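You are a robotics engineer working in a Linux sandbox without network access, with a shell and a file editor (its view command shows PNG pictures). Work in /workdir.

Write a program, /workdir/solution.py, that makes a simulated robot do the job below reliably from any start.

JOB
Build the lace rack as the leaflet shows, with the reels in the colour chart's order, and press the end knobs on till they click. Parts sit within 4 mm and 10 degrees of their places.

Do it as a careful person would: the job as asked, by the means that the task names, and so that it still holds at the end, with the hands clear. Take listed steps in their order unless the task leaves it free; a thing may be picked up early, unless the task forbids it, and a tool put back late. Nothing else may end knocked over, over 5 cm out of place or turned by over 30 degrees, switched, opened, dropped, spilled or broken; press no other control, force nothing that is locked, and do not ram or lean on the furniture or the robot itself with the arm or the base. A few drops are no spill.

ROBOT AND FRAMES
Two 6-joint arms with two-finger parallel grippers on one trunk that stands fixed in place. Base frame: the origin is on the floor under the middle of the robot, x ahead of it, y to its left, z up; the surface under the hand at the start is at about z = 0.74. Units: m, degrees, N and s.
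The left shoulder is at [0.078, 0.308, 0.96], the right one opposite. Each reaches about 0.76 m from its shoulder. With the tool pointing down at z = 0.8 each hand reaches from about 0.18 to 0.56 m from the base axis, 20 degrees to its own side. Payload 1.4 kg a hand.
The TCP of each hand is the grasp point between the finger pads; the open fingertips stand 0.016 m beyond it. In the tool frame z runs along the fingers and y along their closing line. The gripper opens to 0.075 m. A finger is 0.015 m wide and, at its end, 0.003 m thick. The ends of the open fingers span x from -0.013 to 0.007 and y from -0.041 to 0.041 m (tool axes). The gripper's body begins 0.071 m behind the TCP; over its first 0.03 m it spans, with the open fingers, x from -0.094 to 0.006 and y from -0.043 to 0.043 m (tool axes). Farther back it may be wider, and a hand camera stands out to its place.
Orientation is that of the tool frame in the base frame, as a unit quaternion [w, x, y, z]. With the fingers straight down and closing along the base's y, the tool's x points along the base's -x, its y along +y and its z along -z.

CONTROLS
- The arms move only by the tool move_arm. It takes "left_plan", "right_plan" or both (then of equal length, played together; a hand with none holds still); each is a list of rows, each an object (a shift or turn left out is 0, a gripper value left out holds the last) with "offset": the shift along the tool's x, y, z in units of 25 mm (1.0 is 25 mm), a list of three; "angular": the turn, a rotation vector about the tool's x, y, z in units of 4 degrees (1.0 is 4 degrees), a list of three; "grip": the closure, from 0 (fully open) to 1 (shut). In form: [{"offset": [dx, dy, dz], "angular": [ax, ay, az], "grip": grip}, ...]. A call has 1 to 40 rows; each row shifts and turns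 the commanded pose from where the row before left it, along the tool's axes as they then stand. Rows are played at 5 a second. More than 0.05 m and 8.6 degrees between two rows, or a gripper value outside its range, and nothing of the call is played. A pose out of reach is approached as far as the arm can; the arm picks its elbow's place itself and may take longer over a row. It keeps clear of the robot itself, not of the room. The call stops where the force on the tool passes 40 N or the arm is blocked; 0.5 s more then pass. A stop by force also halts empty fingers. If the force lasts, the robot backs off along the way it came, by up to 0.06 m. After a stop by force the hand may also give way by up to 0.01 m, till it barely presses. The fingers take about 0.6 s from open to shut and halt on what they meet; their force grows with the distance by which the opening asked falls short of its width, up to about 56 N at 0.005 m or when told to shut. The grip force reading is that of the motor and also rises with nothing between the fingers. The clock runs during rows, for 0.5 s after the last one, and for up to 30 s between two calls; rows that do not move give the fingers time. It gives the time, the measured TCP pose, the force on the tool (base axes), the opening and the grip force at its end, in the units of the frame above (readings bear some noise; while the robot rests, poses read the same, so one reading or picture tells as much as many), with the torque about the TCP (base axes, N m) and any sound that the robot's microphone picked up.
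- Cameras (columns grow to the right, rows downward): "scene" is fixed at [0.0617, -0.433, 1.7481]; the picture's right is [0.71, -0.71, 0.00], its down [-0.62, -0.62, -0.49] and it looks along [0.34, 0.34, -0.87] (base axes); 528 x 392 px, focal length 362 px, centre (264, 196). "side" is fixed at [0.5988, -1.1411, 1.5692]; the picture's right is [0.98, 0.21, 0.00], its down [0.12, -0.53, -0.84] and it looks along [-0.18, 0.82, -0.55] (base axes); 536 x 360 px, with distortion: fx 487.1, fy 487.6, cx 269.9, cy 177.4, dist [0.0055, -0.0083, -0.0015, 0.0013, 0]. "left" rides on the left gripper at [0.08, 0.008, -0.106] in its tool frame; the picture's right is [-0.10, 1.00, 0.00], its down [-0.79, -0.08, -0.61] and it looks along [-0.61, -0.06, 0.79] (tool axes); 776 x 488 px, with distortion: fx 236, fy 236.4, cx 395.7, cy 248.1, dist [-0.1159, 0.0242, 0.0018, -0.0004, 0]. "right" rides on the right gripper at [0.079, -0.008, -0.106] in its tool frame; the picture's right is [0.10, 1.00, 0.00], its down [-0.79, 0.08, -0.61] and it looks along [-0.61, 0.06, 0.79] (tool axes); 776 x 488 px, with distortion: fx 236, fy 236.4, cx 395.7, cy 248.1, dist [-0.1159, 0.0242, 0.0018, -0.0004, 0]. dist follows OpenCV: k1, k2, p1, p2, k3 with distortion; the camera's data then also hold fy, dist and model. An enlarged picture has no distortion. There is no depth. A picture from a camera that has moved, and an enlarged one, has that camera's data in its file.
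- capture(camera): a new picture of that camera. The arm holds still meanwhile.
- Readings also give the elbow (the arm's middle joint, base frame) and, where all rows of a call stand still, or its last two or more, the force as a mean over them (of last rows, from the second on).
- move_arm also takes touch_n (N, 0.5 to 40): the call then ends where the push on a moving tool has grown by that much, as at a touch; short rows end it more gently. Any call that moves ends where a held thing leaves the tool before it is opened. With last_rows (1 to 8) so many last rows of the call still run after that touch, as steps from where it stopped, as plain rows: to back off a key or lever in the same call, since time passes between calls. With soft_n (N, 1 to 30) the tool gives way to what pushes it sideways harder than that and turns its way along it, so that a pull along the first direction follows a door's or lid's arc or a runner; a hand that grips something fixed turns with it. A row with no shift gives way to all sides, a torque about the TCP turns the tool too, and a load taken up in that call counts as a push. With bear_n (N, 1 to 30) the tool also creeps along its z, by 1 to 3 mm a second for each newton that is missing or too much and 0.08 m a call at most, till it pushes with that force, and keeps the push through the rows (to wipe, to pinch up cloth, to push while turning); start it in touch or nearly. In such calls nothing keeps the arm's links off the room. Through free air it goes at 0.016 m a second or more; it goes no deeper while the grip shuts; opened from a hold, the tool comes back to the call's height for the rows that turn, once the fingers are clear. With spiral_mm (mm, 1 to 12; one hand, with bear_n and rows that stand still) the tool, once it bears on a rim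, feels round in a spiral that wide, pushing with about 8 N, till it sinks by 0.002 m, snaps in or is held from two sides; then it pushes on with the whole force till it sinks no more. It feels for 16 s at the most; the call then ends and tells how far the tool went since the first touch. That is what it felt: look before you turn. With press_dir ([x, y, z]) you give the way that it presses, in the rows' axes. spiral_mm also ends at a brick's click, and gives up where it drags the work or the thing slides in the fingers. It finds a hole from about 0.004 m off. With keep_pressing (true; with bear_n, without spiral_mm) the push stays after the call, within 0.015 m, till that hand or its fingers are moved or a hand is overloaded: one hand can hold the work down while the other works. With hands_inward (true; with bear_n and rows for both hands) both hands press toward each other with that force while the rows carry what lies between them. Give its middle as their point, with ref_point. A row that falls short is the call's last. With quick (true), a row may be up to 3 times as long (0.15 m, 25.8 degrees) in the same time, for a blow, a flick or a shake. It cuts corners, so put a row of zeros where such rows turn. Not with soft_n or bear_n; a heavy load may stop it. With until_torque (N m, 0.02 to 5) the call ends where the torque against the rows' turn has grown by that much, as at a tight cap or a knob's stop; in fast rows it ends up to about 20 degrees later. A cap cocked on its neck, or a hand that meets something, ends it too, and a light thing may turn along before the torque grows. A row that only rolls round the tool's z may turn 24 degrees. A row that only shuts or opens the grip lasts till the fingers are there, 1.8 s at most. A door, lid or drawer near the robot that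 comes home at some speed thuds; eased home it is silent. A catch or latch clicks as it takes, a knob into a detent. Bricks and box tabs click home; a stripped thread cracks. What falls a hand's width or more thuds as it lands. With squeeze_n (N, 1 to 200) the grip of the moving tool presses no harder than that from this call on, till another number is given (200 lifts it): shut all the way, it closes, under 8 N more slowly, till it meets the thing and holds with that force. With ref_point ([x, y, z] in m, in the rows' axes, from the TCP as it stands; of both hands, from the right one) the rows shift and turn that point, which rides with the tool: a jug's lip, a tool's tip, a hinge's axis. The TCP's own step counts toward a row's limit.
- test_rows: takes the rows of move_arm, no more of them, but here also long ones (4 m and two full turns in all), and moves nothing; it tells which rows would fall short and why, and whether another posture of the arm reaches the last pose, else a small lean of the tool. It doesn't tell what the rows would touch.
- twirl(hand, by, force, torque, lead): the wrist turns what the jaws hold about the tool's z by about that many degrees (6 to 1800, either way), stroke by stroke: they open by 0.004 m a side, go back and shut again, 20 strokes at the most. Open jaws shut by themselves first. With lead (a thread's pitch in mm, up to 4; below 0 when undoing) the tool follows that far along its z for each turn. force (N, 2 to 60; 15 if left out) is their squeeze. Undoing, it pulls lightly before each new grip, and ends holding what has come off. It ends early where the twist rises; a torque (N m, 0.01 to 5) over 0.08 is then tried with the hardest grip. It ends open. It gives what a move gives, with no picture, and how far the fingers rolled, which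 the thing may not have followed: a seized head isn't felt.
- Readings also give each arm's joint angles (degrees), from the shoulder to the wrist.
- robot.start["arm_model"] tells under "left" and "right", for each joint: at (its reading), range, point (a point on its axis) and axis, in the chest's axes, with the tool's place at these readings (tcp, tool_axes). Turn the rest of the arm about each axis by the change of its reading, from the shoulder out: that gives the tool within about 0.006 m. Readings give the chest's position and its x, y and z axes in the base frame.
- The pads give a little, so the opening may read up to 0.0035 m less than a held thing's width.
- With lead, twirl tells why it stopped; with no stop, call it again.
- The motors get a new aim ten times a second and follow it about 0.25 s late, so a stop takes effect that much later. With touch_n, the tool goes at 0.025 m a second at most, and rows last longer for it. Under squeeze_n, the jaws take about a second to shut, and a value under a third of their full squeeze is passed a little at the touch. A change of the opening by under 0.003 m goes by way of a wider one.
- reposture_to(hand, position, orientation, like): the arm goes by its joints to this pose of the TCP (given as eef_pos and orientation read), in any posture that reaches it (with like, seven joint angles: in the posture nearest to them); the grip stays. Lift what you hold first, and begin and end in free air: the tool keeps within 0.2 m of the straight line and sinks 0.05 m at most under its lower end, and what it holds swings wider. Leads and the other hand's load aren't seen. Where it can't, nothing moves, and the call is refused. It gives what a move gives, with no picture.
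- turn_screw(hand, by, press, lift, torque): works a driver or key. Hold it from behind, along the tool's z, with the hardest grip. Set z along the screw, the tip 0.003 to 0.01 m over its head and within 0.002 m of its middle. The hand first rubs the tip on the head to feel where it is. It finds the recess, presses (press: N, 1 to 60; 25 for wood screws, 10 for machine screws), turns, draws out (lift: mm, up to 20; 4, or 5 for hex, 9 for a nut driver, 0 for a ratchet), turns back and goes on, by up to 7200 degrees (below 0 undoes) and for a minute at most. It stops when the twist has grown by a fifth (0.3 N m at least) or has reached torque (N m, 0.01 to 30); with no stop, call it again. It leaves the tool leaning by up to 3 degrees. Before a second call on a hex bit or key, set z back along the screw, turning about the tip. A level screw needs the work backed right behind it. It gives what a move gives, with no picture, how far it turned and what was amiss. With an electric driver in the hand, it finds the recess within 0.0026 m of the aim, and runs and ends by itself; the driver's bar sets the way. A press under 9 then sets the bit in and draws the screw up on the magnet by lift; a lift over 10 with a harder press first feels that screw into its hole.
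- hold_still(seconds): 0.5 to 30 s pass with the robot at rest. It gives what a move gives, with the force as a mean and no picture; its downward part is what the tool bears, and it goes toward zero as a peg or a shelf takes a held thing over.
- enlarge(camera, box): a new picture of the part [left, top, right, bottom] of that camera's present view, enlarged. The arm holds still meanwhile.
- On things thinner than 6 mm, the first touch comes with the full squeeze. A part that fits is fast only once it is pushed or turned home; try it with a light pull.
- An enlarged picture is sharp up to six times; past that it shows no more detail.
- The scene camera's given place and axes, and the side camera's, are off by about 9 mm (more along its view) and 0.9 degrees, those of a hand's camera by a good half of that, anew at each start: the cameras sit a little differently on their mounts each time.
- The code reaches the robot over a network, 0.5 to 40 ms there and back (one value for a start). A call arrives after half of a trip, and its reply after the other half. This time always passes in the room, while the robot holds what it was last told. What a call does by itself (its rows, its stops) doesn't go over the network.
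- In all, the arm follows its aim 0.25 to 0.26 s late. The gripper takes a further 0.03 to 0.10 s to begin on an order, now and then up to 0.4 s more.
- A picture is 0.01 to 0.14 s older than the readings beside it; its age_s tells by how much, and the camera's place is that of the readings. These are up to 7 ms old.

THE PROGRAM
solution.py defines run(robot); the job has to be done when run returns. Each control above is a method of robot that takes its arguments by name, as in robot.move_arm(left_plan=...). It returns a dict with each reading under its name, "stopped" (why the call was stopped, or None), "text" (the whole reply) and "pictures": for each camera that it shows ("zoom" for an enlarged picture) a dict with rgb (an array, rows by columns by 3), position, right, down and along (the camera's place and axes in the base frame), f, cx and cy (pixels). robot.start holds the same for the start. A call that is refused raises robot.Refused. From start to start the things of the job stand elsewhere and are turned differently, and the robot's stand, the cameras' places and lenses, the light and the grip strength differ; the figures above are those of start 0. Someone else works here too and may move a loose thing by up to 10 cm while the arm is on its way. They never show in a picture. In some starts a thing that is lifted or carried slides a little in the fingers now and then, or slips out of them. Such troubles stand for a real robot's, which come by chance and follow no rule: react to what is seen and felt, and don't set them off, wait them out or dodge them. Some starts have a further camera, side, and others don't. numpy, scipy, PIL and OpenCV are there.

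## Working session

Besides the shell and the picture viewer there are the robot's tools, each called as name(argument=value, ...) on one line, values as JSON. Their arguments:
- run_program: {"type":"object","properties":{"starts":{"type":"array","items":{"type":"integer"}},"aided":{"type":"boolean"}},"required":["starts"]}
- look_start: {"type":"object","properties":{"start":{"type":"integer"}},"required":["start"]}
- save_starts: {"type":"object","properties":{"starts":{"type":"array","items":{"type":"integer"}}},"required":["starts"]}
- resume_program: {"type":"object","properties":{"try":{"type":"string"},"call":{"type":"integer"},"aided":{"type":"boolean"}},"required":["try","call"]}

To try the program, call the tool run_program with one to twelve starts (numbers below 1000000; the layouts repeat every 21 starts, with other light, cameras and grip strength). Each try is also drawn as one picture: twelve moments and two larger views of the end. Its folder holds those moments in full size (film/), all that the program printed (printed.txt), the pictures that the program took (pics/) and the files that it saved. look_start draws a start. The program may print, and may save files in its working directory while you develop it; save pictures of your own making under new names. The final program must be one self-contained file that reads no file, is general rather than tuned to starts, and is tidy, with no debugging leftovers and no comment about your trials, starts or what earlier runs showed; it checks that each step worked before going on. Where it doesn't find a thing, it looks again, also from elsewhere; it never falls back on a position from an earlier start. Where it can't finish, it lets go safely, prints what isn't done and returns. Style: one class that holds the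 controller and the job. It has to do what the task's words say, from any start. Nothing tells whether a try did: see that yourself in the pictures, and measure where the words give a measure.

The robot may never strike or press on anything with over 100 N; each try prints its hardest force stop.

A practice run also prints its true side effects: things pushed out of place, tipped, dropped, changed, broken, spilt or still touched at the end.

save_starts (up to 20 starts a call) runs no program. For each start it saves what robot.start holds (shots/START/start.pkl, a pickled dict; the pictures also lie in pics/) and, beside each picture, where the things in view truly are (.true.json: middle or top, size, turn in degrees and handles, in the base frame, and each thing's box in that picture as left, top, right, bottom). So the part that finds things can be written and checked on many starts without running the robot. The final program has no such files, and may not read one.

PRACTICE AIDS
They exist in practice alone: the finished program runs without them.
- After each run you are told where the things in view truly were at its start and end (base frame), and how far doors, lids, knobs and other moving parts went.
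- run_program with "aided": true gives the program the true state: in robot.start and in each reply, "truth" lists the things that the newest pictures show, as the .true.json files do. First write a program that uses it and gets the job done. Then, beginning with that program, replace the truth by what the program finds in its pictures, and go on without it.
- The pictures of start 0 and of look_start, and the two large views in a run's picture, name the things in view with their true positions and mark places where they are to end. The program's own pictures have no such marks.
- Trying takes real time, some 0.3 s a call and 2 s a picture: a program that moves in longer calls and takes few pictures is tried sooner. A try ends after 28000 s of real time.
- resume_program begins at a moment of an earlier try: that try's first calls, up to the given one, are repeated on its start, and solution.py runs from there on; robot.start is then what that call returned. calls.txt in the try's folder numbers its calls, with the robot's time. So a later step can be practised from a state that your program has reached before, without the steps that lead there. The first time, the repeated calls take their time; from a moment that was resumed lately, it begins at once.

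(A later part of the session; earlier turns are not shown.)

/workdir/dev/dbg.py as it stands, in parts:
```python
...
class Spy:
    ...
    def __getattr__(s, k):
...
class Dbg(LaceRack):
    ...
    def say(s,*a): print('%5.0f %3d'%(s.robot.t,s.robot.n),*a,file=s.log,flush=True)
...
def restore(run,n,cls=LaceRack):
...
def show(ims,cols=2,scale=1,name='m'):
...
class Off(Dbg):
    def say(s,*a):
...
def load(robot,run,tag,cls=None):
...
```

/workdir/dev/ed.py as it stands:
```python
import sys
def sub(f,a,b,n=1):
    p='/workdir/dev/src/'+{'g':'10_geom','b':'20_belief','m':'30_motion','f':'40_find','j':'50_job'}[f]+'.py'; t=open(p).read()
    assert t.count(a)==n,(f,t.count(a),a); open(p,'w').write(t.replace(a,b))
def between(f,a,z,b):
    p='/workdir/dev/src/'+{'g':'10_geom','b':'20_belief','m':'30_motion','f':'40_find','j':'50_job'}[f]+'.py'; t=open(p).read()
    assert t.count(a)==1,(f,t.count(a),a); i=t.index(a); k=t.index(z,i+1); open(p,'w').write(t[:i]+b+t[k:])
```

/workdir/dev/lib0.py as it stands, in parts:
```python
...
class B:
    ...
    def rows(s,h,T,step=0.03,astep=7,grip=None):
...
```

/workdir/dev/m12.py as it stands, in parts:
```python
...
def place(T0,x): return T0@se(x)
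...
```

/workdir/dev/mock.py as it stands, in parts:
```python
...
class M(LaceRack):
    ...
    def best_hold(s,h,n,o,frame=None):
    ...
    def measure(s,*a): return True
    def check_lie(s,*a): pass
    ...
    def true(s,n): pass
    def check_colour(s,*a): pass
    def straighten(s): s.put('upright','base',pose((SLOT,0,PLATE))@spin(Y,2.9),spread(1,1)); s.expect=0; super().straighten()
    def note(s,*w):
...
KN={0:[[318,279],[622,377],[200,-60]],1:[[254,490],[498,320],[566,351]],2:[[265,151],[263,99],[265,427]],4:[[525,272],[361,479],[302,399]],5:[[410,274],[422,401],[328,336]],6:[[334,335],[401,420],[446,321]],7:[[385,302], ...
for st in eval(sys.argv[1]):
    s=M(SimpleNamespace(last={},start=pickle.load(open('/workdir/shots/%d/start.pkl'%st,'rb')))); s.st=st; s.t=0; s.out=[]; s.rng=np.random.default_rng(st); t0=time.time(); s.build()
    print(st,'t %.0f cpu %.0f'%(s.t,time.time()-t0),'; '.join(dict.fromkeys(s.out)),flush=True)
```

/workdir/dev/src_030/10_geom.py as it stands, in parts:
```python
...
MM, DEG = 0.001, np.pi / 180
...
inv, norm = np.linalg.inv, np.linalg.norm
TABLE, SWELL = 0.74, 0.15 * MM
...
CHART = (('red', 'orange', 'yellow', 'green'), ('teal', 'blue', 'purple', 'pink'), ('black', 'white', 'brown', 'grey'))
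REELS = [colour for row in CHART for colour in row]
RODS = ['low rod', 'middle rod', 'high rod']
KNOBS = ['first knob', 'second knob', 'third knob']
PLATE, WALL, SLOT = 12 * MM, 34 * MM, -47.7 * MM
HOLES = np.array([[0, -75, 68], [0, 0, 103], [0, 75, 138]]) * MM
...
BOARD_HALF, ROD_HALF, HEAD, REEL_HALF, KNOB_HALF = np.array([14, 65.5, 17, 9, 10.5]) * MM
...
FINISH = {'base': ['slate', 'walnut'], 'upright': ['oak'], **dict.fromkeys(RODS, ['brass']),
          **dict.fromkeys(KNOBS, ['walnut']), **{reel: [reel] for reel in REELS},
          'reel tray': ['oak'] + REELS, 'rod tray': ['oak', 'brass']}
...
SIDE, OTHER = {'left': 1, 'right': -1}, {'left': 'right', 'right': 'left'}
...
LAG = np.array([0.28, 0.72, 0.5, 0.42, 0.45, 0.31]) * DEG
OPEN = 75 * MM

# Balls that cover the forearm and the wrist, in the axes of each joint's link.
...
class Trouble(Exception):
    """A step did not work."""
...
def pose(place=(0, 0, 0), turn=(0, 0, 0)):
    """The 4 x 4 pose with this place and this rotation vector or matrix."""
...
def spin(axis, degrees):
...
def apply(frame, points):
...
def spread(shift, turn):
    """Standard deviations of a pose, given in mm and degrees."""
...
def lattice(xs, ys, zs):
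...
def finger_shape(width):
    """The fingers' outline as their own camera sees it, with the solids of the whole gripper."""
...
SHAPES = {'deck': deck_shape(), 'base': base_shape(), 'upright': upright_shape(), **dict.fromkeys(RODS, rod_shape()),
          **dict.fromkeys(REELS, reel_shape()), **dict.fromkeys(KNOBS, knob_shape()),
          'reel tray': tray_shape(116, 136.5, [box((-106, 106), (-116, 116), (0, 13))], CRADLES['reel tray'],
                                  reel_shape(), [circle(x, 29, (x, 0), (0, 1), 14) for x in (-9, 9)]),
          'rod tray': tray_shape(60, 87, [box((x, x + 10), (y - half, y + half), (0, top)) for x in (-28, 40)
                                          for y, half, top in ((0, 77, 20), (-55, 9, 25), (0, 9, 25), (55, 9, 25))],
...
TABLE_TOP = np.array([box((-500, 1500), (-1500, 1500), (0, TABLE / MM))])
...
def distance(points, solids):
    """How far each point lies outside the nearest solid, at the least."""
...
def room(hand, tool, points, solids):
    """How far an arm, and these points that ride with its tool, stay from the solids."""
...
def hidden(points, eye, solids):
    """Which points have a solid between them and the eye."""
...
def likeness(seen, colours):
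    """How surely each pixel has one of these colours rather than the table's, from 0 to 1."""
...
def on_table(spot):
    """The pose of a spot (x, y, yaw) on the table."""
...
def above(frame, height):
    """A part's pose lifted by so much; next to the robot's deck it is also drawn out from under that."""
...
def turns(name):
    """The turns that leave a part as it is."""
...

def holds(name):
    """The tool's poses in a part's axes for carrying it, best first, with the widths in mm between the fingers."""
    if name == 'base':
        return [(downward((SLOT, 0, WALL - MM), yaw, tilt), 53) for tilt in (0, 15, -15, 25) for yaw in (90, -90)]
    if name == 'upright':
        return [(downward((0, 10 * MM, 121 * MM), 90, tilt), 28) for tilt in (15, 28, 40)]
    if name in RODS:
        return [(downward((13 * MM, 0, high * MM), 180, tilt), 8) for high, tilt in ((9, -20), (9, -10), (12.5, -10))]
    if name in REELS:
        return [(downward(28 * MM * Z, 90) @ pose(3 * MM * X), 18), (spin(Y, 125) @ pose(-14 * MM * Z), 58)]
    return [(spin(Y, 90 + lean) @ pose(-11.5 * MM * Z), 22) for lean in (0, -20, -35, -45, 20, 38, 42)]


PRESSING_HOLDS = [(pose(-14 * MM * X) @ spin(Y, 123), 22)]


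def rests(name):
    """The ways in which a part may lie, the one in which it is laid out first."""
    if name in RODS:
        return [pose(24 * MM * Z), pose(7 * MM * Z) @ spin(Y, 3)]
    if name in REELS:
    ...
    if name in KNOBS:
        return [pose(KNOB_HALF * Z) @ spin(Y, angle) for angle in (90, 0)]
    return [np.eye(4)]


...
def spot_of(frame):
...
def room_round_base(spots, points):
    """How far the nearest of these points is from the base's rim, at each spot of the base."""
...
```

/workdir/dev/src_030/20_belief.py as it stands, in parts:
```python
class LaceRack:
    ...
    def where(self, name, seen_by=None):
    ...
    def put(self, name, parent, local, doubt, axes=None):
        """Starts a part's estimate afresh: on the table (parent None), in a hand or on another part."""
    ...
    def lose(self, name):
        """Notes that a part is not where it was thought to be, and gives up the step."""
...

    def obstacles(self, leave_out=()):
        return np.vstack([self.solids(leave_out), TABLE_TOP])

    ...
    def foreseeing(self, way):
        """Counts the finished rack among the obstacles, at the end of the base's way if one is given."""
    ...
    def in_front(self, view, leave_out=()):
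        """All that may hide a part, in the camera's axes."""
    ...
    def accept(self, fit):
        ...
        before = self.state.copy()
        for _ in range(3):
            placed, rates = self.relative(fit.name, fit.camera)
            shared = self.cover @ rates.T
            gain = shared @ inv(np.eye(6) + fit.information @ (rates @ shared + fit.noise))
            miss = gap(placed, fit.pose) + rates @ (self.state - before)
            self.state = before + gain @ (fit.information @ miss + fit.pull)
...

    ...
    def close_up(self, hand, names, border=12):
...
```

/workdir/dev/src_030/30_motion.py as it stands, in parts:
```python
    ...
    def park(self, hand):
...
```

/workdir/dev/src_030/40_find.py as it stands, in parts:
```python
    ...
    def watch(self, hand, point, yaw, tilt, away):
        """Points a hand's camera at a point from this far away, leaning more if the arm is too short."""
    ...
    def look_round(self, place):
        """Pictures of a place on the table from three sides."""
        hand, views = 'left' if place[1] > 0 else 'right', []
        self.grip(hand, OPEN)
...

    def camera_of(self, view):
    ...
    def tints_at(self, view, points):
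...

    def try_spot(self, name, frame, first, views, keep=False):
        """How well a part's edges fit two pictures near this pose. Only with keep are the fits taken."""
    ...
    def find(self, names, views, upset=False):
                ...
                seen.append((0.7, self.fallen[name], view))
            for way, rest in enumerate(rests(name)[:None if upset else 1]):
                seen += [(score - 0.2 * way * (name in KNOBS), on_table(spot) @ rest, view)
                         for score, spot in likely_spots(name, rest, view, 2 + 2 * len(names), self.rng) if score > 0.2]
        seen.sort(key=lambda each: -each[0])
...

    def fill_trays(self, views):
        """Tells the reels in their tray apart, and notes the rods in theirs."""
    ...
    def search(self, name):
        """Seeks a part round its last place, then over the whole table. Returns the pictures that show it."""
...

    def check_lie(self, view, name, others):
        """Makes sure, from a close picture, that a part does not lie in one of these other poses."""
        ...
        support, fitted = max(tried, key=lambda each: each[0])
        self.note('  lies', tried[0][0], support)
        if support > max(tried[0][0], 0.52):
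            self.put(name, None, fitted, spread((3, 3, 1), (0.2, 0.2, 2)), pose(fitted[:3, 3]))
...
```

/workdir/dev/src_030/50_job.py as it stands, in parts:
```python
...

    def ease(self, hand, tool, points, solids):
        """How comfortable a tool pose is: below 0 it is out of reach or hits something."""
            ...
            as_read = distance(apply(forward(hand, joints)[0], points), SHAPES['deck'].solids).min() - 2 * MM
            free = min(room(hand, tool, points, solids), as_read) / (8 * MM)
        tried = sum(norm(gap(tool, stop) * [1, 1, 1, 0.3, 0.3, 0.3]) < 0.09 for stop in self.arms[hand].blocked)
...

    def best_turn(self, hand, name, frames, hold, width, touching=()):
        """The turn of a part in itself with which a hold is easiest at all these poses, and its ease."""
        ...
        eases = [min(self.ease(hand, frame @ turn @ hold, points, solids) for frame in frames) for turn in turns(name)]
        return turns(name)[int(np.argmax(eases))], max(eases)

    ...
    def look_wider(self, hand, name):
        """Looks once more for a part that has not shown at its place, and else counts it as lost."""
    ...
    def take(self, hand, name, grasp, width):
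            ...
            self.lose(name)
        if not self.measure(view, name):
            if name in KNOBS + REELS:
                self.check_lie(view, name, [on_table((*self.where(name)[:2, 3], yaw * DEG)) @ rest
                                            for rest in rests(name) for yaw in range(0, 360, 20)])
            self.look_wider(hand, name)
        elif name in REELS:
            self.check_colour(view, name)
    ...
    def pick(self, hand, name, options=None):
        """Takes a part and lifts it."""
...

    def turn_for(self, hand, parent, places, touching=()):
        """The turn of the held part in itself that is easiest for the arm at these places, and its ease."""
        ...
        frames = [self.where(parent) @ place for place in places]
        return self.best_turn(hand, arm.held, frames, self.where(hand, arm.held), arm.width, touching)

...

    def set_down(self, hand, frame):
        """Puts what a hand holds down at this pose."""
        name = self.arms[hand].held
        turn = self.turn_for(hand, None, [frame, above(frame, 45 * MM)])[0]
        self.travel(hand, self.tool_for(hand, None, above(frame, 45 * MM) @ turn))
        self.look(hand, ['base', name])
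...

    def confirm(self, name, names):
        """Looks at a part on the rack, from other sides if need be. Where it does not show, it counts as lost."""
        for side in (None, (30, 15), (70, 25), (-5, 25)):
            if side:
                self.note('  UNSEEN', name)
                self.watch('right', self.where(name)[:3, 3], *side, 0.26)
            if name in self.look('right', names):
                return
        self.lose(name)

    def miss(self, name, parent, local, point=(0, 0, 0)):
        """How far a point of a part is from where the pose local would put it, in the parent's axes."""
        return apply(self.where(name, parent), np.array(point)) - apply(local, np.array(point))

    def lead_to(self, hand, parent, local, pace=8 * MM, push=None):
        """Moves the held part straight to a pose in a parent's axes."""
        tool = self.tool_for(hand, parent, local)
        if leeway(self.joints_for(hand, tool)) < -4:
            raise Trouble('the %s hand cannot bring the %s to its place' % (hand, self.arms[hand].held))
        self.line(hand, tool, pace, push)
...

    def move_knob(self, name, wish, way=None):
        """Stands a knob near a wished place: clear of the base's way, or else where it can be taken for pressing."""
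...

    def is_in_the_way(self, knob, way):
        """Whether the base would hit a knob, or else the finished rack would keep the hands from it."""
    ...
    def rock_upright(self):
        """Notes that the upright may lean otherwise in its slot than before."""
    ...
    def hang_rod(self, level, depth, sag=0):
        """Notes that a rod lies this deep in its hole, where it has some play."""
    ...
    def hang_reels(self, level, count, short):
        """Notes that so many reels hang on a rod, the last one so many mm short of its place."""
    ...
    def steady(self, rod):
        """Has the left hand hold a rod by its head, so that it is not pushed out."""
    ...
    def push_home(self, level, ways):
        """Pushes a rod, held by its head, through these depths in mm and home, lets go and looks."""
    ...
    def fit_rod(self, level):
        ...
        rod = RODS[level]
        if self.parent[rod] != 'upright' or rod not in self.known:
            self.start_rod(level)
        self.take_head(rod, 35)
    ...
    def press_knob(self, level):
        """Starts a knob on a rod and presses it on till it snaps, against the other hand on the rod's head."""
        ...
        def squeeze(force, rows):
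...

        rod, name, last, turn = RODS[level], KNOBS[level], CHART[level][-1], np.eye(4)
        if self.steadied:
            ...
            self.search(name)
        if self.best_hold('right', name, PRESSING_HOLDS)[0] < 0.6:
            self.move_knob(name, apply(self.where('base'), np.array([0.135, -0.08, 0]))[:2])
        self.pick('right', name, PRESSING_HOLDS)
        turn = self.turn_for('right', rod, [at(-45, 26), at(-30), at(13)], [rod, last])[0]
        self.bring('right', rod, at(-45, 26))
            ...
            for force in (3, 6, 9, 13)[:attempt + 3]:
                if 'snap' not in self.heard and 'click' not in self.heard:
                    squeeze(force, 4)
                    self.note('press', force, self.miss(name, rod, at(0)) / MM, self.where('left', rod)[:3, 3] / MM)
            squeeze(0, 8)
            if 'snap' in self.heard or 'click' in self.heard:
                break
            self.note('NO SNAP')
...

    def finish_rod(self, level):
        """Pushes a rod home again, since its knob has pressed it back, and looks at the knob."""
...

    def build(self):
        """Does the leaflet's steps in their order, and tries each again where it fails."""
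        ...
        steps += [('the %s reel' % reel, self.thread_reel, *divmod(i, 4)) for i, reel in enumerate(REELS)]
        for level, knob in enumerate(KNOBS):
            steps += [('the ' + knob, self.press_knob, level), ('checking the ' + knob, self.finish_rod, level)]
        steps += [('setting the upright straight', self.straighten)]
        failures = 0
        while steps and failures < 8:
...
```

```bash
cd /workdir/runs; grep -h -B1 -A12 "STEP checking the third" 025_start19[0-9]/trace.txt | cut -c1-170 | head -60; grep -h "heard" 025_start*/trace.txt | sed 's/.*>>//' | sort | uniq -c | sort -rn | head
```

```text
  925 660 press 3 [-12.5  -0.   -0.2] [-67.1  -0.7   4.5]
  930 663 STEP checking the third knob
  931 664 pushed 115 [ 0.2 -0.4  0.1 -0.  -0.4 -0. ] [1.7, 0.2, 1.1]
  932 665 pushed 114 [ 0.9 -0.   1.3 -0.1 -0.3  0.2] [-5.6, 1.8, 0.8]
  932 666 pushed 114 [-0.7 -0.6 -0.   0.1 -0.3 -0. ] [0.0, 0.5, 2.6]
  935 669    pic 206 left z2.2 upright n 79 sup 0.74 sur 1.9 fat -0.09 [-2.2  0.6  0.8  0.  -0.2  0.1]
  935 669    pic 206 left z2.2 high rod n 32 sup 0.55 sur 1.0 fat 0.07 [-0.  -0.2 -0.4 -0.   0.8 -0.8]
  935 669 home [-0.5 -0.4 -0.4  0.   0.8 -0.8]
  940 671    pic 207 right z1.8 upright n 53 sup 0.66 sur 1.0 fat -0.14 [ 0.8 -0.5  0.2  0.   0.1 -0.1]
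  940 671    pic 207 right z1.8 third knob n 78 sup 0.74 sur 1.1 fat -0.18 [ 0.   2.  -1.7  0.  -1.  -1.5]
  940 671    pic 207 right z1.8 grey n 86 sup 0.80 sur 1.2 fat 0.02 [ 2.3  0.7 -1.2 -0.   0.8 -0.2]
  940 671 knob at [ 99.4  75.  133.5] [65.8  0.  -0. ]
  940 671 STEP setting the upright straight
  951 675    pic 208 left z1.7 base n 94 sup 0.82 sur 0.8 fat 0.09 [ 0.7  1.1 -0.1 -0.  -0.1 -0. ]
--
  984 667 press 6 [-13.7  -0.3   0.7] [-66.5  -0.8   4.3]
  988 670 STEP checking the third knob
  989 671 pushed 115 [ 0.1  0.4 -0.4  0.  -0.5 -0.5] [-4.9, -0.8, 1.4]
  990 672 pushed 114 [ 1.   0.7  0.8 -0.  -0.4 -0.2] [-4.8, 1.1, 0.1]
  991 673 pushed 114 [-0.7 -0.3 -0.6 -0.1 -0.3 -0.2] [-4.2, -1.1, 0.4]
  993 676    pic 212 left z2.2 upright n 79 sup 0.75 sur 1.6 fat -0.16 [-1.8  0.6  0.8  0.1 -0.2  0.2]
  993 676    pic 212 left z2.2 high rod n 32 sup 0.67 sur 1.1 fat 0.03 [ 0.5 -0.2 -0.5 -0.   1.2 -0.9]
  993 676 home [-0.5 -0.4 -0.6 -0.   1.1 -0.8]
  998 678    pic 213 right z1.5 upright n 51 sup 0.74 sur 0.7 fat -0.25 [ 0.7 -0.6  0.  -0.   0.1 -0. ]
  998 678    pic 213 right z1.5 third knob n 75 sup 0.77 sur 0.9 fat -0.21 [ 0.4  1.7 -1.5  0.  -0.9 -1.2]
  998 678    pic 213 right z1.5 grey n 87 sup 0.76 sur 1.0 fat 0.14 [ 2.2  0.5 -1.  -0.   0.5  0. ]
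  998 678 knob at [ 99.2  74.8 133.5] [65.6  0.1  0. ]
  998 678 STEP setting the upright straight
 1011 682    pic 214 left z1.8 base n 97 sup 0.80 sur 1.0 fat -0.07 [-0.2  1.5 -0.5  0.2 -0.   0. ]
--
  977 670 press 3 [-13.5  -0.6   0.2] [-66.1  -0.1   4.1]
  981 673 STEP checking the third knob
  982 674 pushed 115 [ 0.   0.7 -0.  -0.4  0.1 -0.4] [-6.3, -0.3, 1.2]
  983 675 pushed 114 [ 1.8  0.2  1.2 -0.3  0.1  0.1] [5.8, 2.2, -0.9]
  984 676 pushed 114 [ 0.  -0.2 -0.6  0.2 -0.1  0. ] [4.4, -0.4, -1.1]
  986 679    pic 209 left z2.2 upright n 79 sup 0.71 sur 1.6 fat 0.01 [-1.7 -0.3  0.7 -0.1 -0.5  0.2]
  986 679    pic 209 left z2.2 high rod n 30 sup 0.62 sur 0.7 fat 0.08 [ 0.7 -0.3 -0.4 -0.   0.8 -0.5]
  986 679 home [ 0.2 -0.3 -0.4 -0.   0.7 -0.5]
  990 681    pic 210 right z1.7 upright n 53 sup 0.63 sur 1.2 fat -0.29 [ 1.  -0.6 -0.9 -0.   0.1 -0.1]
  990 681    pic 210 right z1.7 third knob n 76 sup 0.67 sur 1.3 fat -0.27 [ 0.8  2.1 -2.2  0.  -1.7 -1. ]
  990 681    pic 210 right z1.7 grey n 85 sup 0.68 sur 1.1 fat 0.10 [ 1.5  0.4 -1.4 -0.   0.3 -0.6]
  990 681 knob at [ 99.3  74.9 133.1] [65.2  0.  -0. ]
  990 681 STEP setting the upright straight
 1002 685    pic 211 left z1.7 base n 97 sup 0.81 sur 1.2 fat -0.01 [-0.9  1.4 -0.8 -0.   0.   0.1]
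--
  960 659 press 3 [-13.4  -0.1   0.7] [-66.1  -1.    3.7]
  965 662 STEP checking the third knob
  966 663 pushed 115 [ 0.2 -0.1  0.3  0.1 -1.1  0.3] [-2.4, 1.0, 2.7]
  967 664 pushed 114 [ 1.6  1.   2.1 -0.3 -0.7  0. ] [-9.8, 2.4, 0.8]
  968 665 pushed 114 [-0.8 -0.  -0.5 -0.1 -0.7 -0. ] [-4.4, -0.4, 0.6]
  971 668    pic 211 left z2.3 upright n 79 sup 0.78 sur 1.6 fat -0.13 [-1.7  0.7  1.   0.  -0.3  0.1]
  971 668    pic 211 left z2.3 high rod n 32 sup 0.72 sur 0.6 fat 0.03 [ 1.1  0.1 -0.1  0.   0.1  0.4]
  971 668 home [ 0.1  0.2 -0.1 -0.   0.1  0.4]
  975 670    pic 212 right z1.9 upright n 52 sup 0.64 sur 0.7 fat -0.14 [ 0.2 -0.3  0.  -0.   0.1 -0.1]
  975 670    pic 212 right z1.9 third knob n 76 sup 0.69 sur 1.4 fat -0.22 [ 0.8  2.8 -1.5  0.  -1.3 -1.6]
  975 670    pic 212 right z1.9 grey n 87 sup 0.79 sur 1.2 fat -0.00 [ 1.7  0.6 -1.6 -0.   0.9  0. ]
  975 670 knob at [ 99.3  76.1 133.7] [65.2 -0.1 -0. ]
  975 670 STEP setting the upright straight
  986 674    pic 213 left z1.8 base n 101 sup 0.83 sur 0.8 fat -0.02 [-0.3  0.1 -1.  -0.1 -0.   0.1]
--
     31  ['heard: snap']
      3  ['head pan, tilt: [13.4, 63.4]', 'heard: snap', 'stops so far: 1']
      2  ['heard: snap', 'stops so far: 1, the hardest at 40 N']
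```

```bash
cd /workdir/dev; diff -r src src_030 && echo same; cat > p4.py <<'EOF'
from ed import *
# ---- holds and rests of a knob
sub('g','''    return [(spin(Y, 90 + lean) @ pose(-11.5 * MM * Z), 22) for lean in (0, -20, -35, -45, 20, 38, 42)]


PRESSING_HOLDS = [(pose(-14 * MM * X) @ spin(Y, 123), 22)]


def rests(name):
    """The ways in which a part may lie, the one in which it is laid out first."""
''','''    across = [spin(Y, 90 + lean) @ pose(-11.5 * MM * Z)
              for lean in (0, -20, -35, -45, 20, 38, 90, -90, 65, -65, 115, -115)]
    across += [SLANTING_HOLD, spin(Z, 180) @ SLANTING_HOLD]
    return [(hold, 22) for hold in across] + [(spin(Z, 90) @ pose(-11.5 * MM * Z), 21)]


def pressing_holds(frame):
    """The hold for pressing on a knob that has this pose: one for a knob that stands, one for a knob that lies."""
    return [(pose(-14 * MM * X) @ spin(Y, 123) if abs(frame[2, 0]) > 0.7 else SLANTING_HOLD, 22)]


def rests(name, fallen=False):
    """The ways in which a part may lie, the one in which it is laid out first."""
''')
sub('g','''def holds(name):''','''SLANTING_HOLD = pose(np.array([-2, 0, 2.5]) * MM) @ spin(Y, 132) @ pose(-11.5 * MM * Z)


def holds(name):''')
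sub('g','''for angle in (90, 0)]''','''for angle in (90, 0, -90)[:2 + fallen]]''')
# ---- finding
sub('f','''    def try_spot(self,''','''    def lying(self, name, spot, rest):
        """The pose of a part that rests at a spot: on the table, or after a fall on the base's plate beneath it."""
        on_plate = name in self.fallen and room_round_base(spot_of(self.where('base')), np.array([spot])) < 0
        return pose(on_plate * PLATE * Z) @ on_table(spot) @ rest

    def try_spot(self,''')
sub('f','''            for way, rest in enumerate(rests(name)[:None if upset else 1]):
                seen += [(score - 0.2 * way * (name in KNOBS), on_table(spot) @ rest, view)
''','''            for way, rest in enumerate(rests(name, name in self.fallen)[:None if upset else 1]):
                seen += [(score - 0.2 * way * (name in KNOBS and name not in self.fallen),
                          self.lying(name, spot, rest), view)
''')
sub('f',"'left' if place[1] > 0 else 'right'","'left' if place[1] > 0.03 else 'right'")
between('f','''    def check_lie(self, view, name, others):''','''        self.note('  lies',''','''    def check_lie(self, view, name):
        """Makes sure, from a close picture, that a part does not lie in another way than it seemed."""
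        view.camera = self.camera_of(view)
        others = [self.lying(name, (*self.where(name)[:2, 3], yaw * DEG), rest)
                  for rest in rests(name, name in self.fallen) for yaw in range(0, 360, 20)]
        tried = [self.try_spot(name, frame, view, [view]) for frame in [self.where(name), *others]]
        support, fitted = max(tried, key=lambda each: each[0])
''')
sub('f','''max(tried[0][0], 0.52):''','''max(tried[0][0] + 0.04, 0.52):''')
sub('f','''    def fill_trays(self''','''    def has_finish(self, view, name):
        """Whether a picture shows a part's own colour where the middle of the part should show."""
        points = apply(self.where(name), 0.6 * SHAPES[name].skin)
        points = points[~hidden(apply(inv(self.camera_of(view)), points), np.zeros(3), self.in_front(view, [name]))]
        alike = likeness(self.tints_at(view, points) - self.arms[view.hand].table, FINISH[name])
        self.note('  finish', name, len(alike), float(np.mean(alike)) if len(alike) else 0)
        return len(alike) > 5 and np.mean(alike) > 0.5

    def fill_trays(self''')
# ---- job
sub('j','''    def ease(self, hand, tool, points, solids):''','''    def ease(self, hand, tool, points, solids, spare=0):''')
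sub('j','''min(room(hand, tool, points, solids), as_read) / (8 * MM)''','''min(room(hand, tool, points, solids), as_read - spare) / (8 * MM)''')
between('j','''    def best_turn(self''','''        return turns(name)[int''','''    def best_turn(self, hand, name, frames, hold, width, touching=(), spare=0):
        """The turn of a part in itself with which a hold is easiest at all these poses, and its ease."""
        points, solids = finger_shape(width).skin, self.obstacles([name, *touching], spare)
        eases = [min(self.ease(hand, frame @ turn @ hold, points, solids, spare) for frame in frames)
                 for turn in turns(name)]
''')
sub('b','''    def obstacles(self, leave_out=()):
        return np.vstack([self.solids(leave_out), TABLE_TOP])''','''    def obstacles(self, leave_out=(), spare=0):
        """The table, and the known parts with some room to spare round them."""
        return np.vstack([self.solids(leave_out) - [0, 0, 0, spare], TABLE_TOP])''')
sub('j','''    def turn_for(self, hand, parent, places, touching=()):''','''    def turn_for(self, hand, parent, places, touching=(), spare=0):''')
sub('j','''arm.width, touching)''','''arm.width, touching, spare)''')
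sub('j','''        if not self.measure(view, name):
            if name in KNOBS + REELS:
                self.check_lie(view, name, [on_table((*self.where(name)[:2, 3], yaw * DEG)) @ rest
                                            for rest in rests(name) for yaw in range(0, 360, 20)])
            self.look_wider(hand, name)
''','''        seen = self.measure(view, name)
        if name in KNOBS + REELS and not seen or name in KNOBS and name in self.fallen:
            self.check_lie(view, name)
        if not seen:
            self.look_wider(hand, name)
''')
sub('j','''    def set_down(self, hand, frame):
        """Puts what a hand holds down at this pose."""
        name = self.arms[hand].held
        turn = self.turn_for(hand, None, [frame, above(frame, 45 * MM)])[0]
''','''    def set_down(self, hand, frame, spare=0):
        """Puts what a hand holds down at this pose."""
        name = self.arms[hand].held
        turn = self.turn_for(hand, None, [frame, above(frame, 45 * MM)], spare=spare)[0]
''')
between('j','''    def confirm(self''','''    def miss(self''','''    def confirm(self, name, names):
        """Looks at a part on the rack, from other sides if need be. Where it does not show, it counts as fallen."""
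        for side in (None, (30, 15), (70, 25), (-5, 25)):
            if side:
                self.note('  UNSEEN', name)
                self.watch('right', self.where(name)[:3, 3], *side, 0.26)
            view = self.close_up('right', names)
            there = [each for each in names
                     if (each not in KNOBS or self.has_finish(view, each)) and self.measure(view, each)]
            if name in there:
                return
        if name != 'upright':
            self.fallen[name] = self.where(name)
        self.lose(name)

    def sits_on(self, name, parent):
        return name in self.known and self.parent[name] == parent

''')
between('j','''    def move_knob(self''','''    def is_in_the_way(''','''    def place_for_knob(self, hand, wish, way, for_pressing):
        """The ease and pose of a free place for the held knob near a wished one. It stands if the hold allows."""
        name, best = self.arms[hand].held, (0, None)
        stands = self.where(hand, name)[0, 2] > 0.65
        lies = rests(name)[:1] if stands else [spin(Z, yaw) @ rests(name)[1] for yaw in range(0, 360, 30)]
        step = 15 if stands else 30
        places = lattice(np.arange(max(self.edge / MM + 25, 260), 540, step), np.arange(-300, 560, step), [TABLE / MM])
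        if way is not None:
            places = places[[room_round_base(way, place[None]).min() > 40 * MM for place in places]]
        with self.foreseeing(way):
            places = places[distance(places + 3 * MM * Z, self.solids([name])) > 30 * MM]
            places = places[np.argsort(norm(places[:, :2] - wish, axis=1))[:60 if stands else 15]]
            for frame in (pose(place) @ lie for place in places for lie in lies):
                ease = self.turn_for(hand, None, [frame, pose(45 * MM * Z) @ frame], spare=SPARE)[1]
                if for_pressing and ease > best[0]:
                    ease = min(ease, self.best_hold('right', name, pressing_holds(frame), frame)[0])
                best = max(best, (ease, frame), key=lambda each: each[0])
                if ease > 0.9:
                    break
        return best

    def move_knob(self, name, wish, way=None):
        """Puts a knob near a wished place: clear of the base's way, or else where it can be taken for pressing.

        A knob that is held too slantwise for that is left where the hand can take it again from above.
        """
        hand = max(SIDE, key=lambda hand: self.best_hold(hand, name, holds(name))[0])
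        self.park(OTHER[hand])
        self.pick(hand, name)
        found = [self.place_for_knob(hand, wish, way, way is None)]
        if found[0][0] < 0.9 and self.where(hand)[2, 2] > -0.96:
            found.append(self.place_for_knob(hand, (0.36, 0.28 * SIDE[hand]), way, False))
        ease, frame = max(found, key=lambda each: each[0])
        if frame is None:
            raise Trouble('there is no room for the %s' % name)
        self.note('knob to', frame[:2, 3] / MM, ease)
        self.set_down(hand, frame, SPARE)
        self.park(hand)

''')
sub('g','''OPEN = 75 * MM
''','''OPEN, SPARE = 75 * MM, 8 * MM
''')
sub('j','''        if self.parent[rod] != 'upright' or rod not in self.known:
''','''        if not self.sits_on(rod, 'upright'):
''')
sub('j','''        if self.best_hold('right', name, PRESSING_HOLDS)[0] < 0.6:
            self.move_knob(name, apply(self.where('base'), np.array([0.135, -0.08, 0]))[:2])
        self.pick('right', name, PRESSING_HOLDS)
''','''        for _ in range(3):
            if self.best_hold('right', name, pressing_holds(self.where(name)))[0] < 0.6:
                self.move_knob(name, apply(self.where('base'), np.array([0.135, -0.08, 0]))[:2])
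        self.pick('right', name, pressing_holds(self.where(name)))
''')
sub('j','''        rod, name, last, turn = RODS[level], KNOBS[level]''','''        def snapped():
            return max(self.heard.rfind('snap'), self.heard.rfind('click')) > self.heard.rfind('pop')

        rod, name, last, turn = RODS[level], KNOBS[level]''')
sub('j','''                if 'snap' not in self.heard and 'click' not in self.heard:
''','''                if not snapped():
''')
sub('j','''            squeeze(0, 8)
            if 'snap' in self.heard or 'click' in self.heard:
''','''            # A light pull takes a knob off again, so the right hand only slackens where it is.
            joints['right'], self.arms['right'].sense = self.arms['right'].joints, np.zeros(6)
            squeeze(1, 8)
            if snapped():
''')
between('j','''    def finish_rod(self''','''    def straighten(''','''    def fit_knob(self, level):
        """Presses a knob on, pushes its rod home again, since that has given way, and looks at the knob."""
        rod, knob = RODS[level], KNOBS[level]
        if not self.sits_on(knob, rod):
            self.press_knob(level)
        self.steady(rod)
        self.push_home(level, [])
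        self.watch('right', apply(self.where(rod), ROD_HALF * X), 30, 15, 0.2)
        self.confirm(knob, ['upright', knob, CHART[level][-1]])
        self.note('knob at', self.where(knob, 'upright')[:3, 3] / MM, self.where(knob, rod)[:3, 3] / MM)

    def review(self):
        """Looks at all knobs once more, and fits again one that has come off."""
        for level, knob in enumerate(KNOBS):
            if not self.sits_on(knob, RODS[level]):
                self.fit_knob(level)
        self.park('left')
        self.watch('right', apply(self.where(RODS[1]), ROD_HALF * X), 50, 20, 0.28)
        self.rock_upright()
        for level, knob in enumerate(KNOBS):
            self.confirm(knob, ['upright', knob, CHART[level][-1]])

''')
sub('j','''        for level, knob in enumerate(KNOBS):
            steps += [('the ' + knob, self.press_knob, level), ('checking the ' + knob, self.finish_rod, level)]
        steps += [('setting the upright straight', self.straighten)]
''','''        steps += [('the ' + knob, self.fit_knob, level) for level, knob in enumerate(KNOBS)]
        steps += [('setting the upright straight', self.straighten), ('the last look', self.review)]
''')
EOF
python3 p4.py && python3 build.py check && grep -n "PRESSING_HOLDS\|finish_rod" src/*.py mock.py; sed -i 's/    def check_colour(s,\*a): pass/    def check_colour(s,*a): pass\n    def has_finish(s,*a): return True/' mock.py; (PYTHONPATH=.:$PYTHONPATH python3 mock.py 'range(0,21,2)' > /tmp/ma.txt 2>&1 & PYTHONPATH=.:$PYTHONPATH python3 mock.py 'range(1,21,2)' > /tmp/mb.txt 2>&1; wait); cat /tmp/ma.txt /tmp/mb.txt | grep -v "is built" | cut -c1-400
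```

```text
same
unused move_knob ease
Still running in the background as job /tmp/bash_jobs.1000/d9f9e1dbf31a (pid 13720).
```

```bash
cat /tmp/ma.txt /tmp/mb.txt | grep -v "is built" | cut -c1-400
```

```text
0 t 725 cpu 76 k290,-90; k350,-90
2 t 733 cpu 72 ing the parts:park lee -3; k305,-120
4 t 764 cpu 69 k275,-60
6 t 737 cpu 70 k275,-45
8 t 758 cpu 68 k260,135; k305,-105
10 t 716 cpu 65 k290,-165; upright:take lee -0; upright:withdraw lee -0; upright:watch lee 0; k305,-120
12 t 750 cpu 73 k339,180; k309,-90
14 t 732 cpu 72 k275,-60
16 t 740 cpu 95 k275,-60
1 t 731 cpu 70 k275,-45
3 t 719 cpu 73 ing the parts:park lee 0; k275,-60
5 t 786 cpu 71 upright:withdraw lee -2; upright:watch lee -2; k275,-60
7 t 735 cpu 68 ing the parts:park lee 1; k290,-135
9 t 727 cpu 65 ing the parts:park lee -1; k395,135; low rod [   0.   37.  127.   50.   25. -111.] [   0.   27.  126.   61.   25. -111.] room 6 [-5.  -4.2 -7.5]; low rod:PICK 0.32; k305,-120
11 t 753 cpu 85 upright:withdraw lee -2; upright:watch lee -2; upright:later -0.96; k260,-60; k305,-60; k275,-60
13 t 749 cpu 97 upright:later -1.12; k260,225; k275,-60
15 t 751 cpu 95 k260,105; k305,-105
```

```bash
cd /workdir/dev; cat > p5.py <<'EOF'
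from ed import *
sub('j','''            self.fallen[name] = self.where(name)
        self.lose(name)''','''            self.fallen[name] = self.arms['right'].origin
        self.lose(name)''')
sub('j','''        ease, frame = max(found, key=lambda each: each[0])
''','''        frame = max(found, key=lambda each: each[0])[1]
''')
sub('j',"frame[:2, 3] / MM, ease)","frame[:2, 3] / MM, len(found), max(f[0] for f in found))")
between('j','''    def review(self''','''    def straighten(''','')
sub('j','''    def build(self):''','''    def finish(self):
        """Sets the upright straight and looks at all knobs once more. One that has come off is fitted again first."""
        for level, knob in enumerate(KNOBS):
            if not self.sits_on(knob, RODS[level]):
                self.fit_knob(level)
        self.straighten()
        self.park('left')
        self.watch('right', apply(self.where(RODS[1]), ROD_HALF * X), 50, 20, 0.28)
        for level, knob in enumerate(KNOBS):
            self.confirm(knob, ['upright', knob, CHART[level][-1]])

    def build(self):''')
sub('j',"[('setting the upright straight', self.straighten), ('the last look', self.review)]","[('the last check', self.finish)]")
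EOF
python3 p5.py; python3 build.py check; cat > f4.py <<'EOF'
from dbg import *
import glob,re
for d in sorted(glob.glob('/workdir/runs/02[45]_start*')):
    run=d.split('/')[-1]; out=[]
    for l in open(d+'/trace.txt'):
        m=re.search(r'pic (\d+) right z\S+ (\w+ knob) n \d+ sup (\S+)',l)
        if 'STEP' in l: step=l
        if m and 'checking' in step:
            s,v,_=restore(run,int(m[1])); k=m[2]; vals=[]
            s.note=lambda *w: vals.append(w) if w[0]=='  finish' else None
            s.measure(v,'upright'); s.has_finish(v,k); t='%s %.2f/%d'%(m[3],vals[-1][3],vals[-1][2])
            i=KNOBS.index(k)
            if i<2:
                s.put(KNOBS[i+1],RODS[i+1],s.local[k],spread(1,1)); s.has_finish(v,KNOBS[i+1]); t+=' (no %.2f/%d)'%(vals[-1][3],vals[-1][2])
            out.append(t)
    print(run,' | '.join(out))
EOF
PYTHONPATH=.:$PYTHONPATH python3 f4.py; cat /tmp/ma.txt /tmp/mb.txt | grep -v "is built" | grep -E "^(17|18|19|20) " | cut -c1-400
```

```text
024_start168 0.65 0.76/14 (no 0.01/3) | 0.69 0.78/15 (no 0.00/0) | 0.81 0.79/15
024_start169 0.74 0.73/14 (no 0.00/6) | 0.70 0.81/14 (no 0.04/8) | 0.79 0.82/15
024_start170 
024_start171 0.66 0.81/14 (no 0.02/8) | 0.67 0.82/15 (no 0.01/8) | 0.80 0.83/15
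024_start174 0.72 0.67/14 (no 0.07/8) | 0.73 0.83/15 (no 0.03/8) | 0.77 0.75/15
024_start177 0.66 0.83/14 (no 0.01/8) | 0.70 0.84/14 (no 0.01/8) | 0.77 0.77/14
024_start179 0.71 0.81/14 (no 0.02/8) | 0.74 0.84/14 (no 0.02/8) | 0.70 0.83/14
024_start180 0.70 0.79/15 (no 0.01/8) | 0.74 0.79/15 (no 0.06/8) | 0.70 0.82/14
024_start181 0.65 0.83/14 (no 0.03/8) | 0.66 0.86/15 (no 0.01/8) | 0.74 0.86/15
024_start182 0.76 0.78/15 (no 0.00/8) | 0.76 0.82/15 (no 0.02/8) | 0.72 0.80/15
024_start185 
024_start187 0.71 0.82/14 (no 0.00/8) | 0.70 0.80/14 (no 0.01/8) | 0.73 0.81/14
025_start191 0.70 0.82/15 (no 0.04/8) | 0.62 0.82/14 (no 0.03/8) | 0.74 0.80/15
025_start193 0.73 0.68/15 (no 0.00/5) | 0.68 0.75/15 (no 0.00/3) | 0.77 0.81/15
025_start194 0.62 0.62/14 (no 0.04/8) | 0.63 0.66/15 (no 0.09/8) | 0.67 0.80/14
025_start196 0.62 0.81/14 (no 0.01/8) | 0.69 0.84/15 (no 0.03/8) | 0.69 0.84/15
025_start197 0.74 0.81/14 (no 0.01/8) | 0.75 0.79/15 (no 0.02/8) | 0.78 0.71/14
025_start198 0.57 0.80/15 (no 0.04/8) | 0.62 0.83/14 (no 0.02/8) | 0.70 0.82/14
025_start199 0.63 0.80/14 (no 0.01/8) | 0.56 0.83/14 (no 0.02/8) | 0.62 0.80/14
025_start200 0.73 0.80/15 (no 0.03/8) | 0.69 0.83/14 (no 0.03/8) | 0.73 0.81/14
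025_start204 0.64 0.83/14 (no 0.01/8) | 0.77 0.83/14 (no 0.00/8) | 0.78 0.83/15
025_start205 0.69 0.79/14 (no 0.01/8) | 0.68 0.84/15 (no 0.00/8) | 0.81 0.85/15
025_start206 0.66 0.83/15 (no 0.01/8) | 0.79 0.80/14 (no 0.01/8) | 0.78 0.85/15
025_start207 0.68 0.85/15 (no 0.02/8) | 0.66 0.83/14 (no 0.00/8) | 0.74 0.84/15
17 t 726 cpu 72 ing the parts:park lee -3; k305,-105
```

```bash
cd /workdir/dev; sed -i 's/np.mean(alike) > 0.5$/np.mean(alike) > 0.35/' src/40_find.py; cat > kfaults.txt <<'EOF'

class Faulty(Spy):
    """practice only: lets knobs fall from the hand, to rehearse the recovery"""
    def plan(s):
        g=np.random.default_rng(int(s.start['pictures']['left']['rgb'].sum())); s.faults={}; s.at_rod=set(); s.fake=False
        for k in KNOBS:
            if g.random()<0.55: s.at_rod.add(k)
            else: s.faults[k]=[0,g.uniform(0.5,0.99)]
        s.owner.say('FAULTS',s.faults,s.at_rod)
    def move_arm(s,**a):
        hand=next(iter(a))[:-5]; arm=s.owner.arms[hand]; f=s.faults.get(arm.held); rows=a[hand+'_plan']
        if f and len(a)==1 and len(rows)>8 and s.owner.step.endswith('knob'):
            del s.faults[arm.held]; k=max(2,int(len(rows)*f[1]))
            s.__getattr__('move_arm')(**{hand+'_plan':rows[:k]+[{'grip':float(max(0,1-(arm.width+0.014)/OPEN))},{},{},{'grip':1.0}]})
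            r=s.last; s.owner.say('INJECT',arm.held,hand,k,len(rows),r[hand+'_eef_pos'],r[hand+'_grip_width'])
            try: r=s.r.reposture_to(hand=hand,position=r[hand+'_eef_pos'],orientation=r[hand+'_orientation'],like=r[hand+'_joint angles'])
            except Exception as e: s.owner.say('no reposture',e)
            return {**r,'stopped':'the held thing has left the tool'}
        out=s.__getattr__('move_arm')(**a)
        if s.fake and len(a)==2: s.fake=False; out={**out,'text':out['text']+'\nheard: snap'}
        return out
class Reh(Dbg):
    step=''
    def attempt(s,title,*a):
        if not title.startswith(('clearing','parking')): s.step=title
        if s.robot.t>2300 and not title.startswith(('clearing','parking')): return True
        return super().attempt(title,*a)
    def thread_reel(s,level,count):
        if count==3: super().thread_reel(level,count); s.known-=set(CHART[level][:3])
    def line_up(s,hand,*a):
        super().line_up(hand,*a)
        k=s.arms[hand].held
        if k in s.robot.at_rod:
            s.robot.at_rod.discard(k); s.say('INJECT AT ROD',k); s.robot.r.move_arm(right_plan=[{'grip':0.55},{},{}]); s.robot.fake=True
def run(robot):
    s=Reh(robot); s.robot.__class__=Faulty; s.robot.plan()
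    try: s.build()
    except Exception: s.say('CRASH',traceback.format_exc()); print(traceback.format_exc()[-600:])
EOF
cat > m19.py <<'EOF'
from dbg import *
import sys
src=open('mock.py').read(); exec(src[:src.index('for st in eval')])
class K(M):
    def thread_reel(s,level,count): s.hang_reels(level,count+1,0)
    def fit_rod(s,level): s.hang_rod(level,.114)
    def note(s,*w):
        if w[0]=='knob to': s.out.append('k%d,%d/%d/%.1f'%(*w[1],w[2],w[3]))
        elif w[0]=='PICK' and 'knob' in w[1]: s.out.append('P%s%.1f'%(w[2][0],w[3]))
        elif w[0]=='TROUBLE': s.out.append('TROUBLE '+str(w[2]))
        elif w[0]=='STEP': s.step=w[1][4:]
    def fit_knob(s,level):
        k=KNOBS[level]
        if k not in s.fallen:
            s.fallen[k]=np.eye(4); way=s.rng.choice([1,1,1,2,0]); yaw=s.rng.uniform(0,360)
            p=apply(s.where('base'),np.array([s.rng.uniform(.05,.12),HOLES[level][1]+s.rng.uniform(-.04,.04),0]))
            s.put(k,None,s.lying(k,(p[0],p[1],yaw*DEG),rests(k,True)[way]),spread(1,1))
            s.out.append('\n   [%d way %d yaw %d at %s]'%(level,way,yaw,(s.where(k,'base')[:3,3]/MM).round()))
        try: super().fit_knob(level)
        except Trouble as t:
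            s.out.append('FAIL '+str(t)); s.arms['right'].held=s.arms['left'].held=None; s.put(k,RODS[level],pose((.066,0,0))@spin(Z,180),spread(1,1))
for st in eval(sys.argv[1]):
    s=K(SimpleNamespace(last={},start=pickle.load(open('/workdir/shots/%d/start.pkl'%st,'rb')))); s.st=st; s.t=0; s.out=[]; s.rng=np.random.default_rng(st); t0=time.time(); s.build()
    print(st,'t %.0f cpu %.0f'%(s.t,time.time()-t0),'; '.join(s.out),flush=True)
EOF
python3 build.py check; (PYTHONPATH=.:$PYTHONPATH timeout 520 python3 m19.py '(0,2,4,6,8,12)' > /tmp/ma.txt 2>&1 & PYTHONPATH=.:$PYTHONPATH timeout 520 python3 m19.py '(1,3,5,7,9,11)' > /tmp/mb.txt 2>&1; wait); cat /tmp/ma.txt /tmp/mb.txt | grep -v "is built" | cut -c1-300
```

```text
0 t 352 cpu 94 
   [0 way 0 yaw 97 at [  53. -114.   23.]]; Pl1.4; k290,-90/1/1.4; Pr1.8; 
   [1 way 2 yaw 292 at [114.   9.  11.]]; Pl0.3; k350,270/2/1.1; Pl1.4; k260,-90/1/1.1; Pr1.1; 
   [2 way 0 yaw 195 at [115. 100.  11.]]; Pr0.9
2 t 361 cpu 105 ing the parts:park lee -3; 
   [0 way 0 yaw 107 at [ 107. -108.   10.]]; Pl1.4; k305,-120/1/1.4; Pr1.8; 
   [1 way 1 yaw 216 at [101. -25.  10.]]; Pr-0.5; k350,-180/2/1.1; Pr1.4; k320,-120/1/0.7; Pr1.2; 
   [2 way 0 yaw 98 at [96. 80. 10.]]; Pr-0.4; k290,-105/1/1.1; Pr1.7
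4 t 361 cpu 103 
   [0 way 2 yaw 184 at [ 118. -109.   10.]]; Pr0.6; k260,-210/2/0.9; Pr1.1; k260,-210/1/0.9; Pr0.9; 
   [1 way 0 yaw 218 at [76. 24. 22.]]; Pr1.8; second knob:take room 5 grey at 24/30; 
   [2 way 1 yaw 313 at [ 88. 107.  22.]]; Pr1.6; k260,-210/1/0.9; Pr0.9
6 t 321 cpu 70 
   [0 way 1 yaw 123 at [ 76. -85.  22.]]; Pr1.2; first knob:bring room 3 low rod at 2/22; 
   [1 way 1 yaw 355 at [94. 14. 10.]]; Pr-0.5; k260,-60/1/1.1; Pr1.2; 
   [2 way 2 yaw 244 at [59. 39. 22.]]; Pr1.1; third knob:take room -8 grey at 25/32; k350,-300/2/1.1; Pr1.4; k260,-60/1/1.2; Pr1.2
8 t 358 cpu 100 Pl1.4; k260,135/1/1.4; 
   [0 way 2 yaw 355 at [ 72. -52.  22.]]; Pr1.2; first knob:take room 7 pink at 31/37; k350,-150/2/1.2; Pr1.4; k320,-120/1/0.8; Pr1.2; 
   [1 way 1 yaw 313 at [77. -5. 22.]]; Pr0.9; second knob:take room 5 middle rod at 21/25; k320,-120/1/0.9; second knob:set_down room 2 middle rod at 3/19; Pr1.2; 
   [2 way 1 yaw 38 at [84. 54. 22.]]; Pr1.2
1 t 295 cpu 84 
   [0 way 1 yaw 342 at [ 60. -39.  22.]]; Pr0.6; k320,-60/1/1.2; first knob:set_down room -1 pink at 4/23; Pr1.2; 
   [1 way 1 yaw 112 at [80. 26. 22.]]; Pr1.1; 
   [2 way 1 yaw 197 at [52. 95. 22.]]; Pr0.7; third knob:take room 4 high rod at 27/34; k320,-60/1/1.0; Pr1.2
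3 t 275 cpu 109 ing the parts:park lee 0; 
   [0 way 1 yaw 254 at [  76. -108.   22.]]; Pl1.4; k320,-60/1/1.2; Pr1.2; 
   [1 way 1 yaw 237 at [115. -23.  10.]]; Pr0.9; k350,-60/2/0.9; Pr1.4; k320,-60/1/0.8; Pr1.2; 
   [2 way 2 yaw 107 at [102.  93.  10.]]; Pr-0.6; FAIL the right hand cannot get at the third knob
5 t 343 cpu 71 upright:withdraw lee -2; upright:watch lee -2; 
   [0 way 2 yaw 290 at [ 86. -92.  22.]]; Pr1.2; k335,-270/2/1.1; Pl1.2; k275,-90/1/1.1; Pr1.1; 
   [1 way 0 yaw 19 at [77. -7. 22.]]; Pr1.8; second knob:take room 3 middle rod at 24/28; second knob:bring room 1 middle rod at 4/39; 
   [2 way 1 yaw 17 at [120.  87.  10.]]; Pr0.8
7 t 368 cpu 155 ing the parts:park lee 1; 
   [0 way 0 yaw 322 at [104. -97.  11.]]; Pl1.1; k290,-135/1/1.3; Pr1.8; 
   [1 way 2 yaw 108 at [111. -40.  11.]]; Pr0.9; k350,-210/2/1.1; Pr1.4; k260,-120/1/0.9; Pr0.9; 
   [2 way 1 yaw 286 at [83. 59. 23.]]; Pr1.1; third knob:take room 9 high rod at 23/29; k350,-210/2/1.1; Pr1.4; k260,-120/1/0.9; Pr0.9
9 t 320 cpu 94 ing the parts:park lee -1; Pl1.4; k395,135/1/1.2; 
   [0 way 1 yaw 103 at [ 92. -53.  22.]]; Pr1.7; 
   [1 way 0 yaw 257 at [114.  29.  10.]]; Pr1.0; k305,-120/1/1.0; Pr1.8; 
   [2 way 2 yaw 9 at [81. 74. 22.]]; Pr1.2; k380,-240/2/1.1; Pr1.4; k260,-120/1/0.9; Pr0.9
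```

```bash
cd /workdir/dev; python3 build.py dev; cat kfaults.txt >> ../solution.py; python3 -c "compile(open('/workdir/solution.py').read(),'s','exec')"
```

```text
(no output)
```

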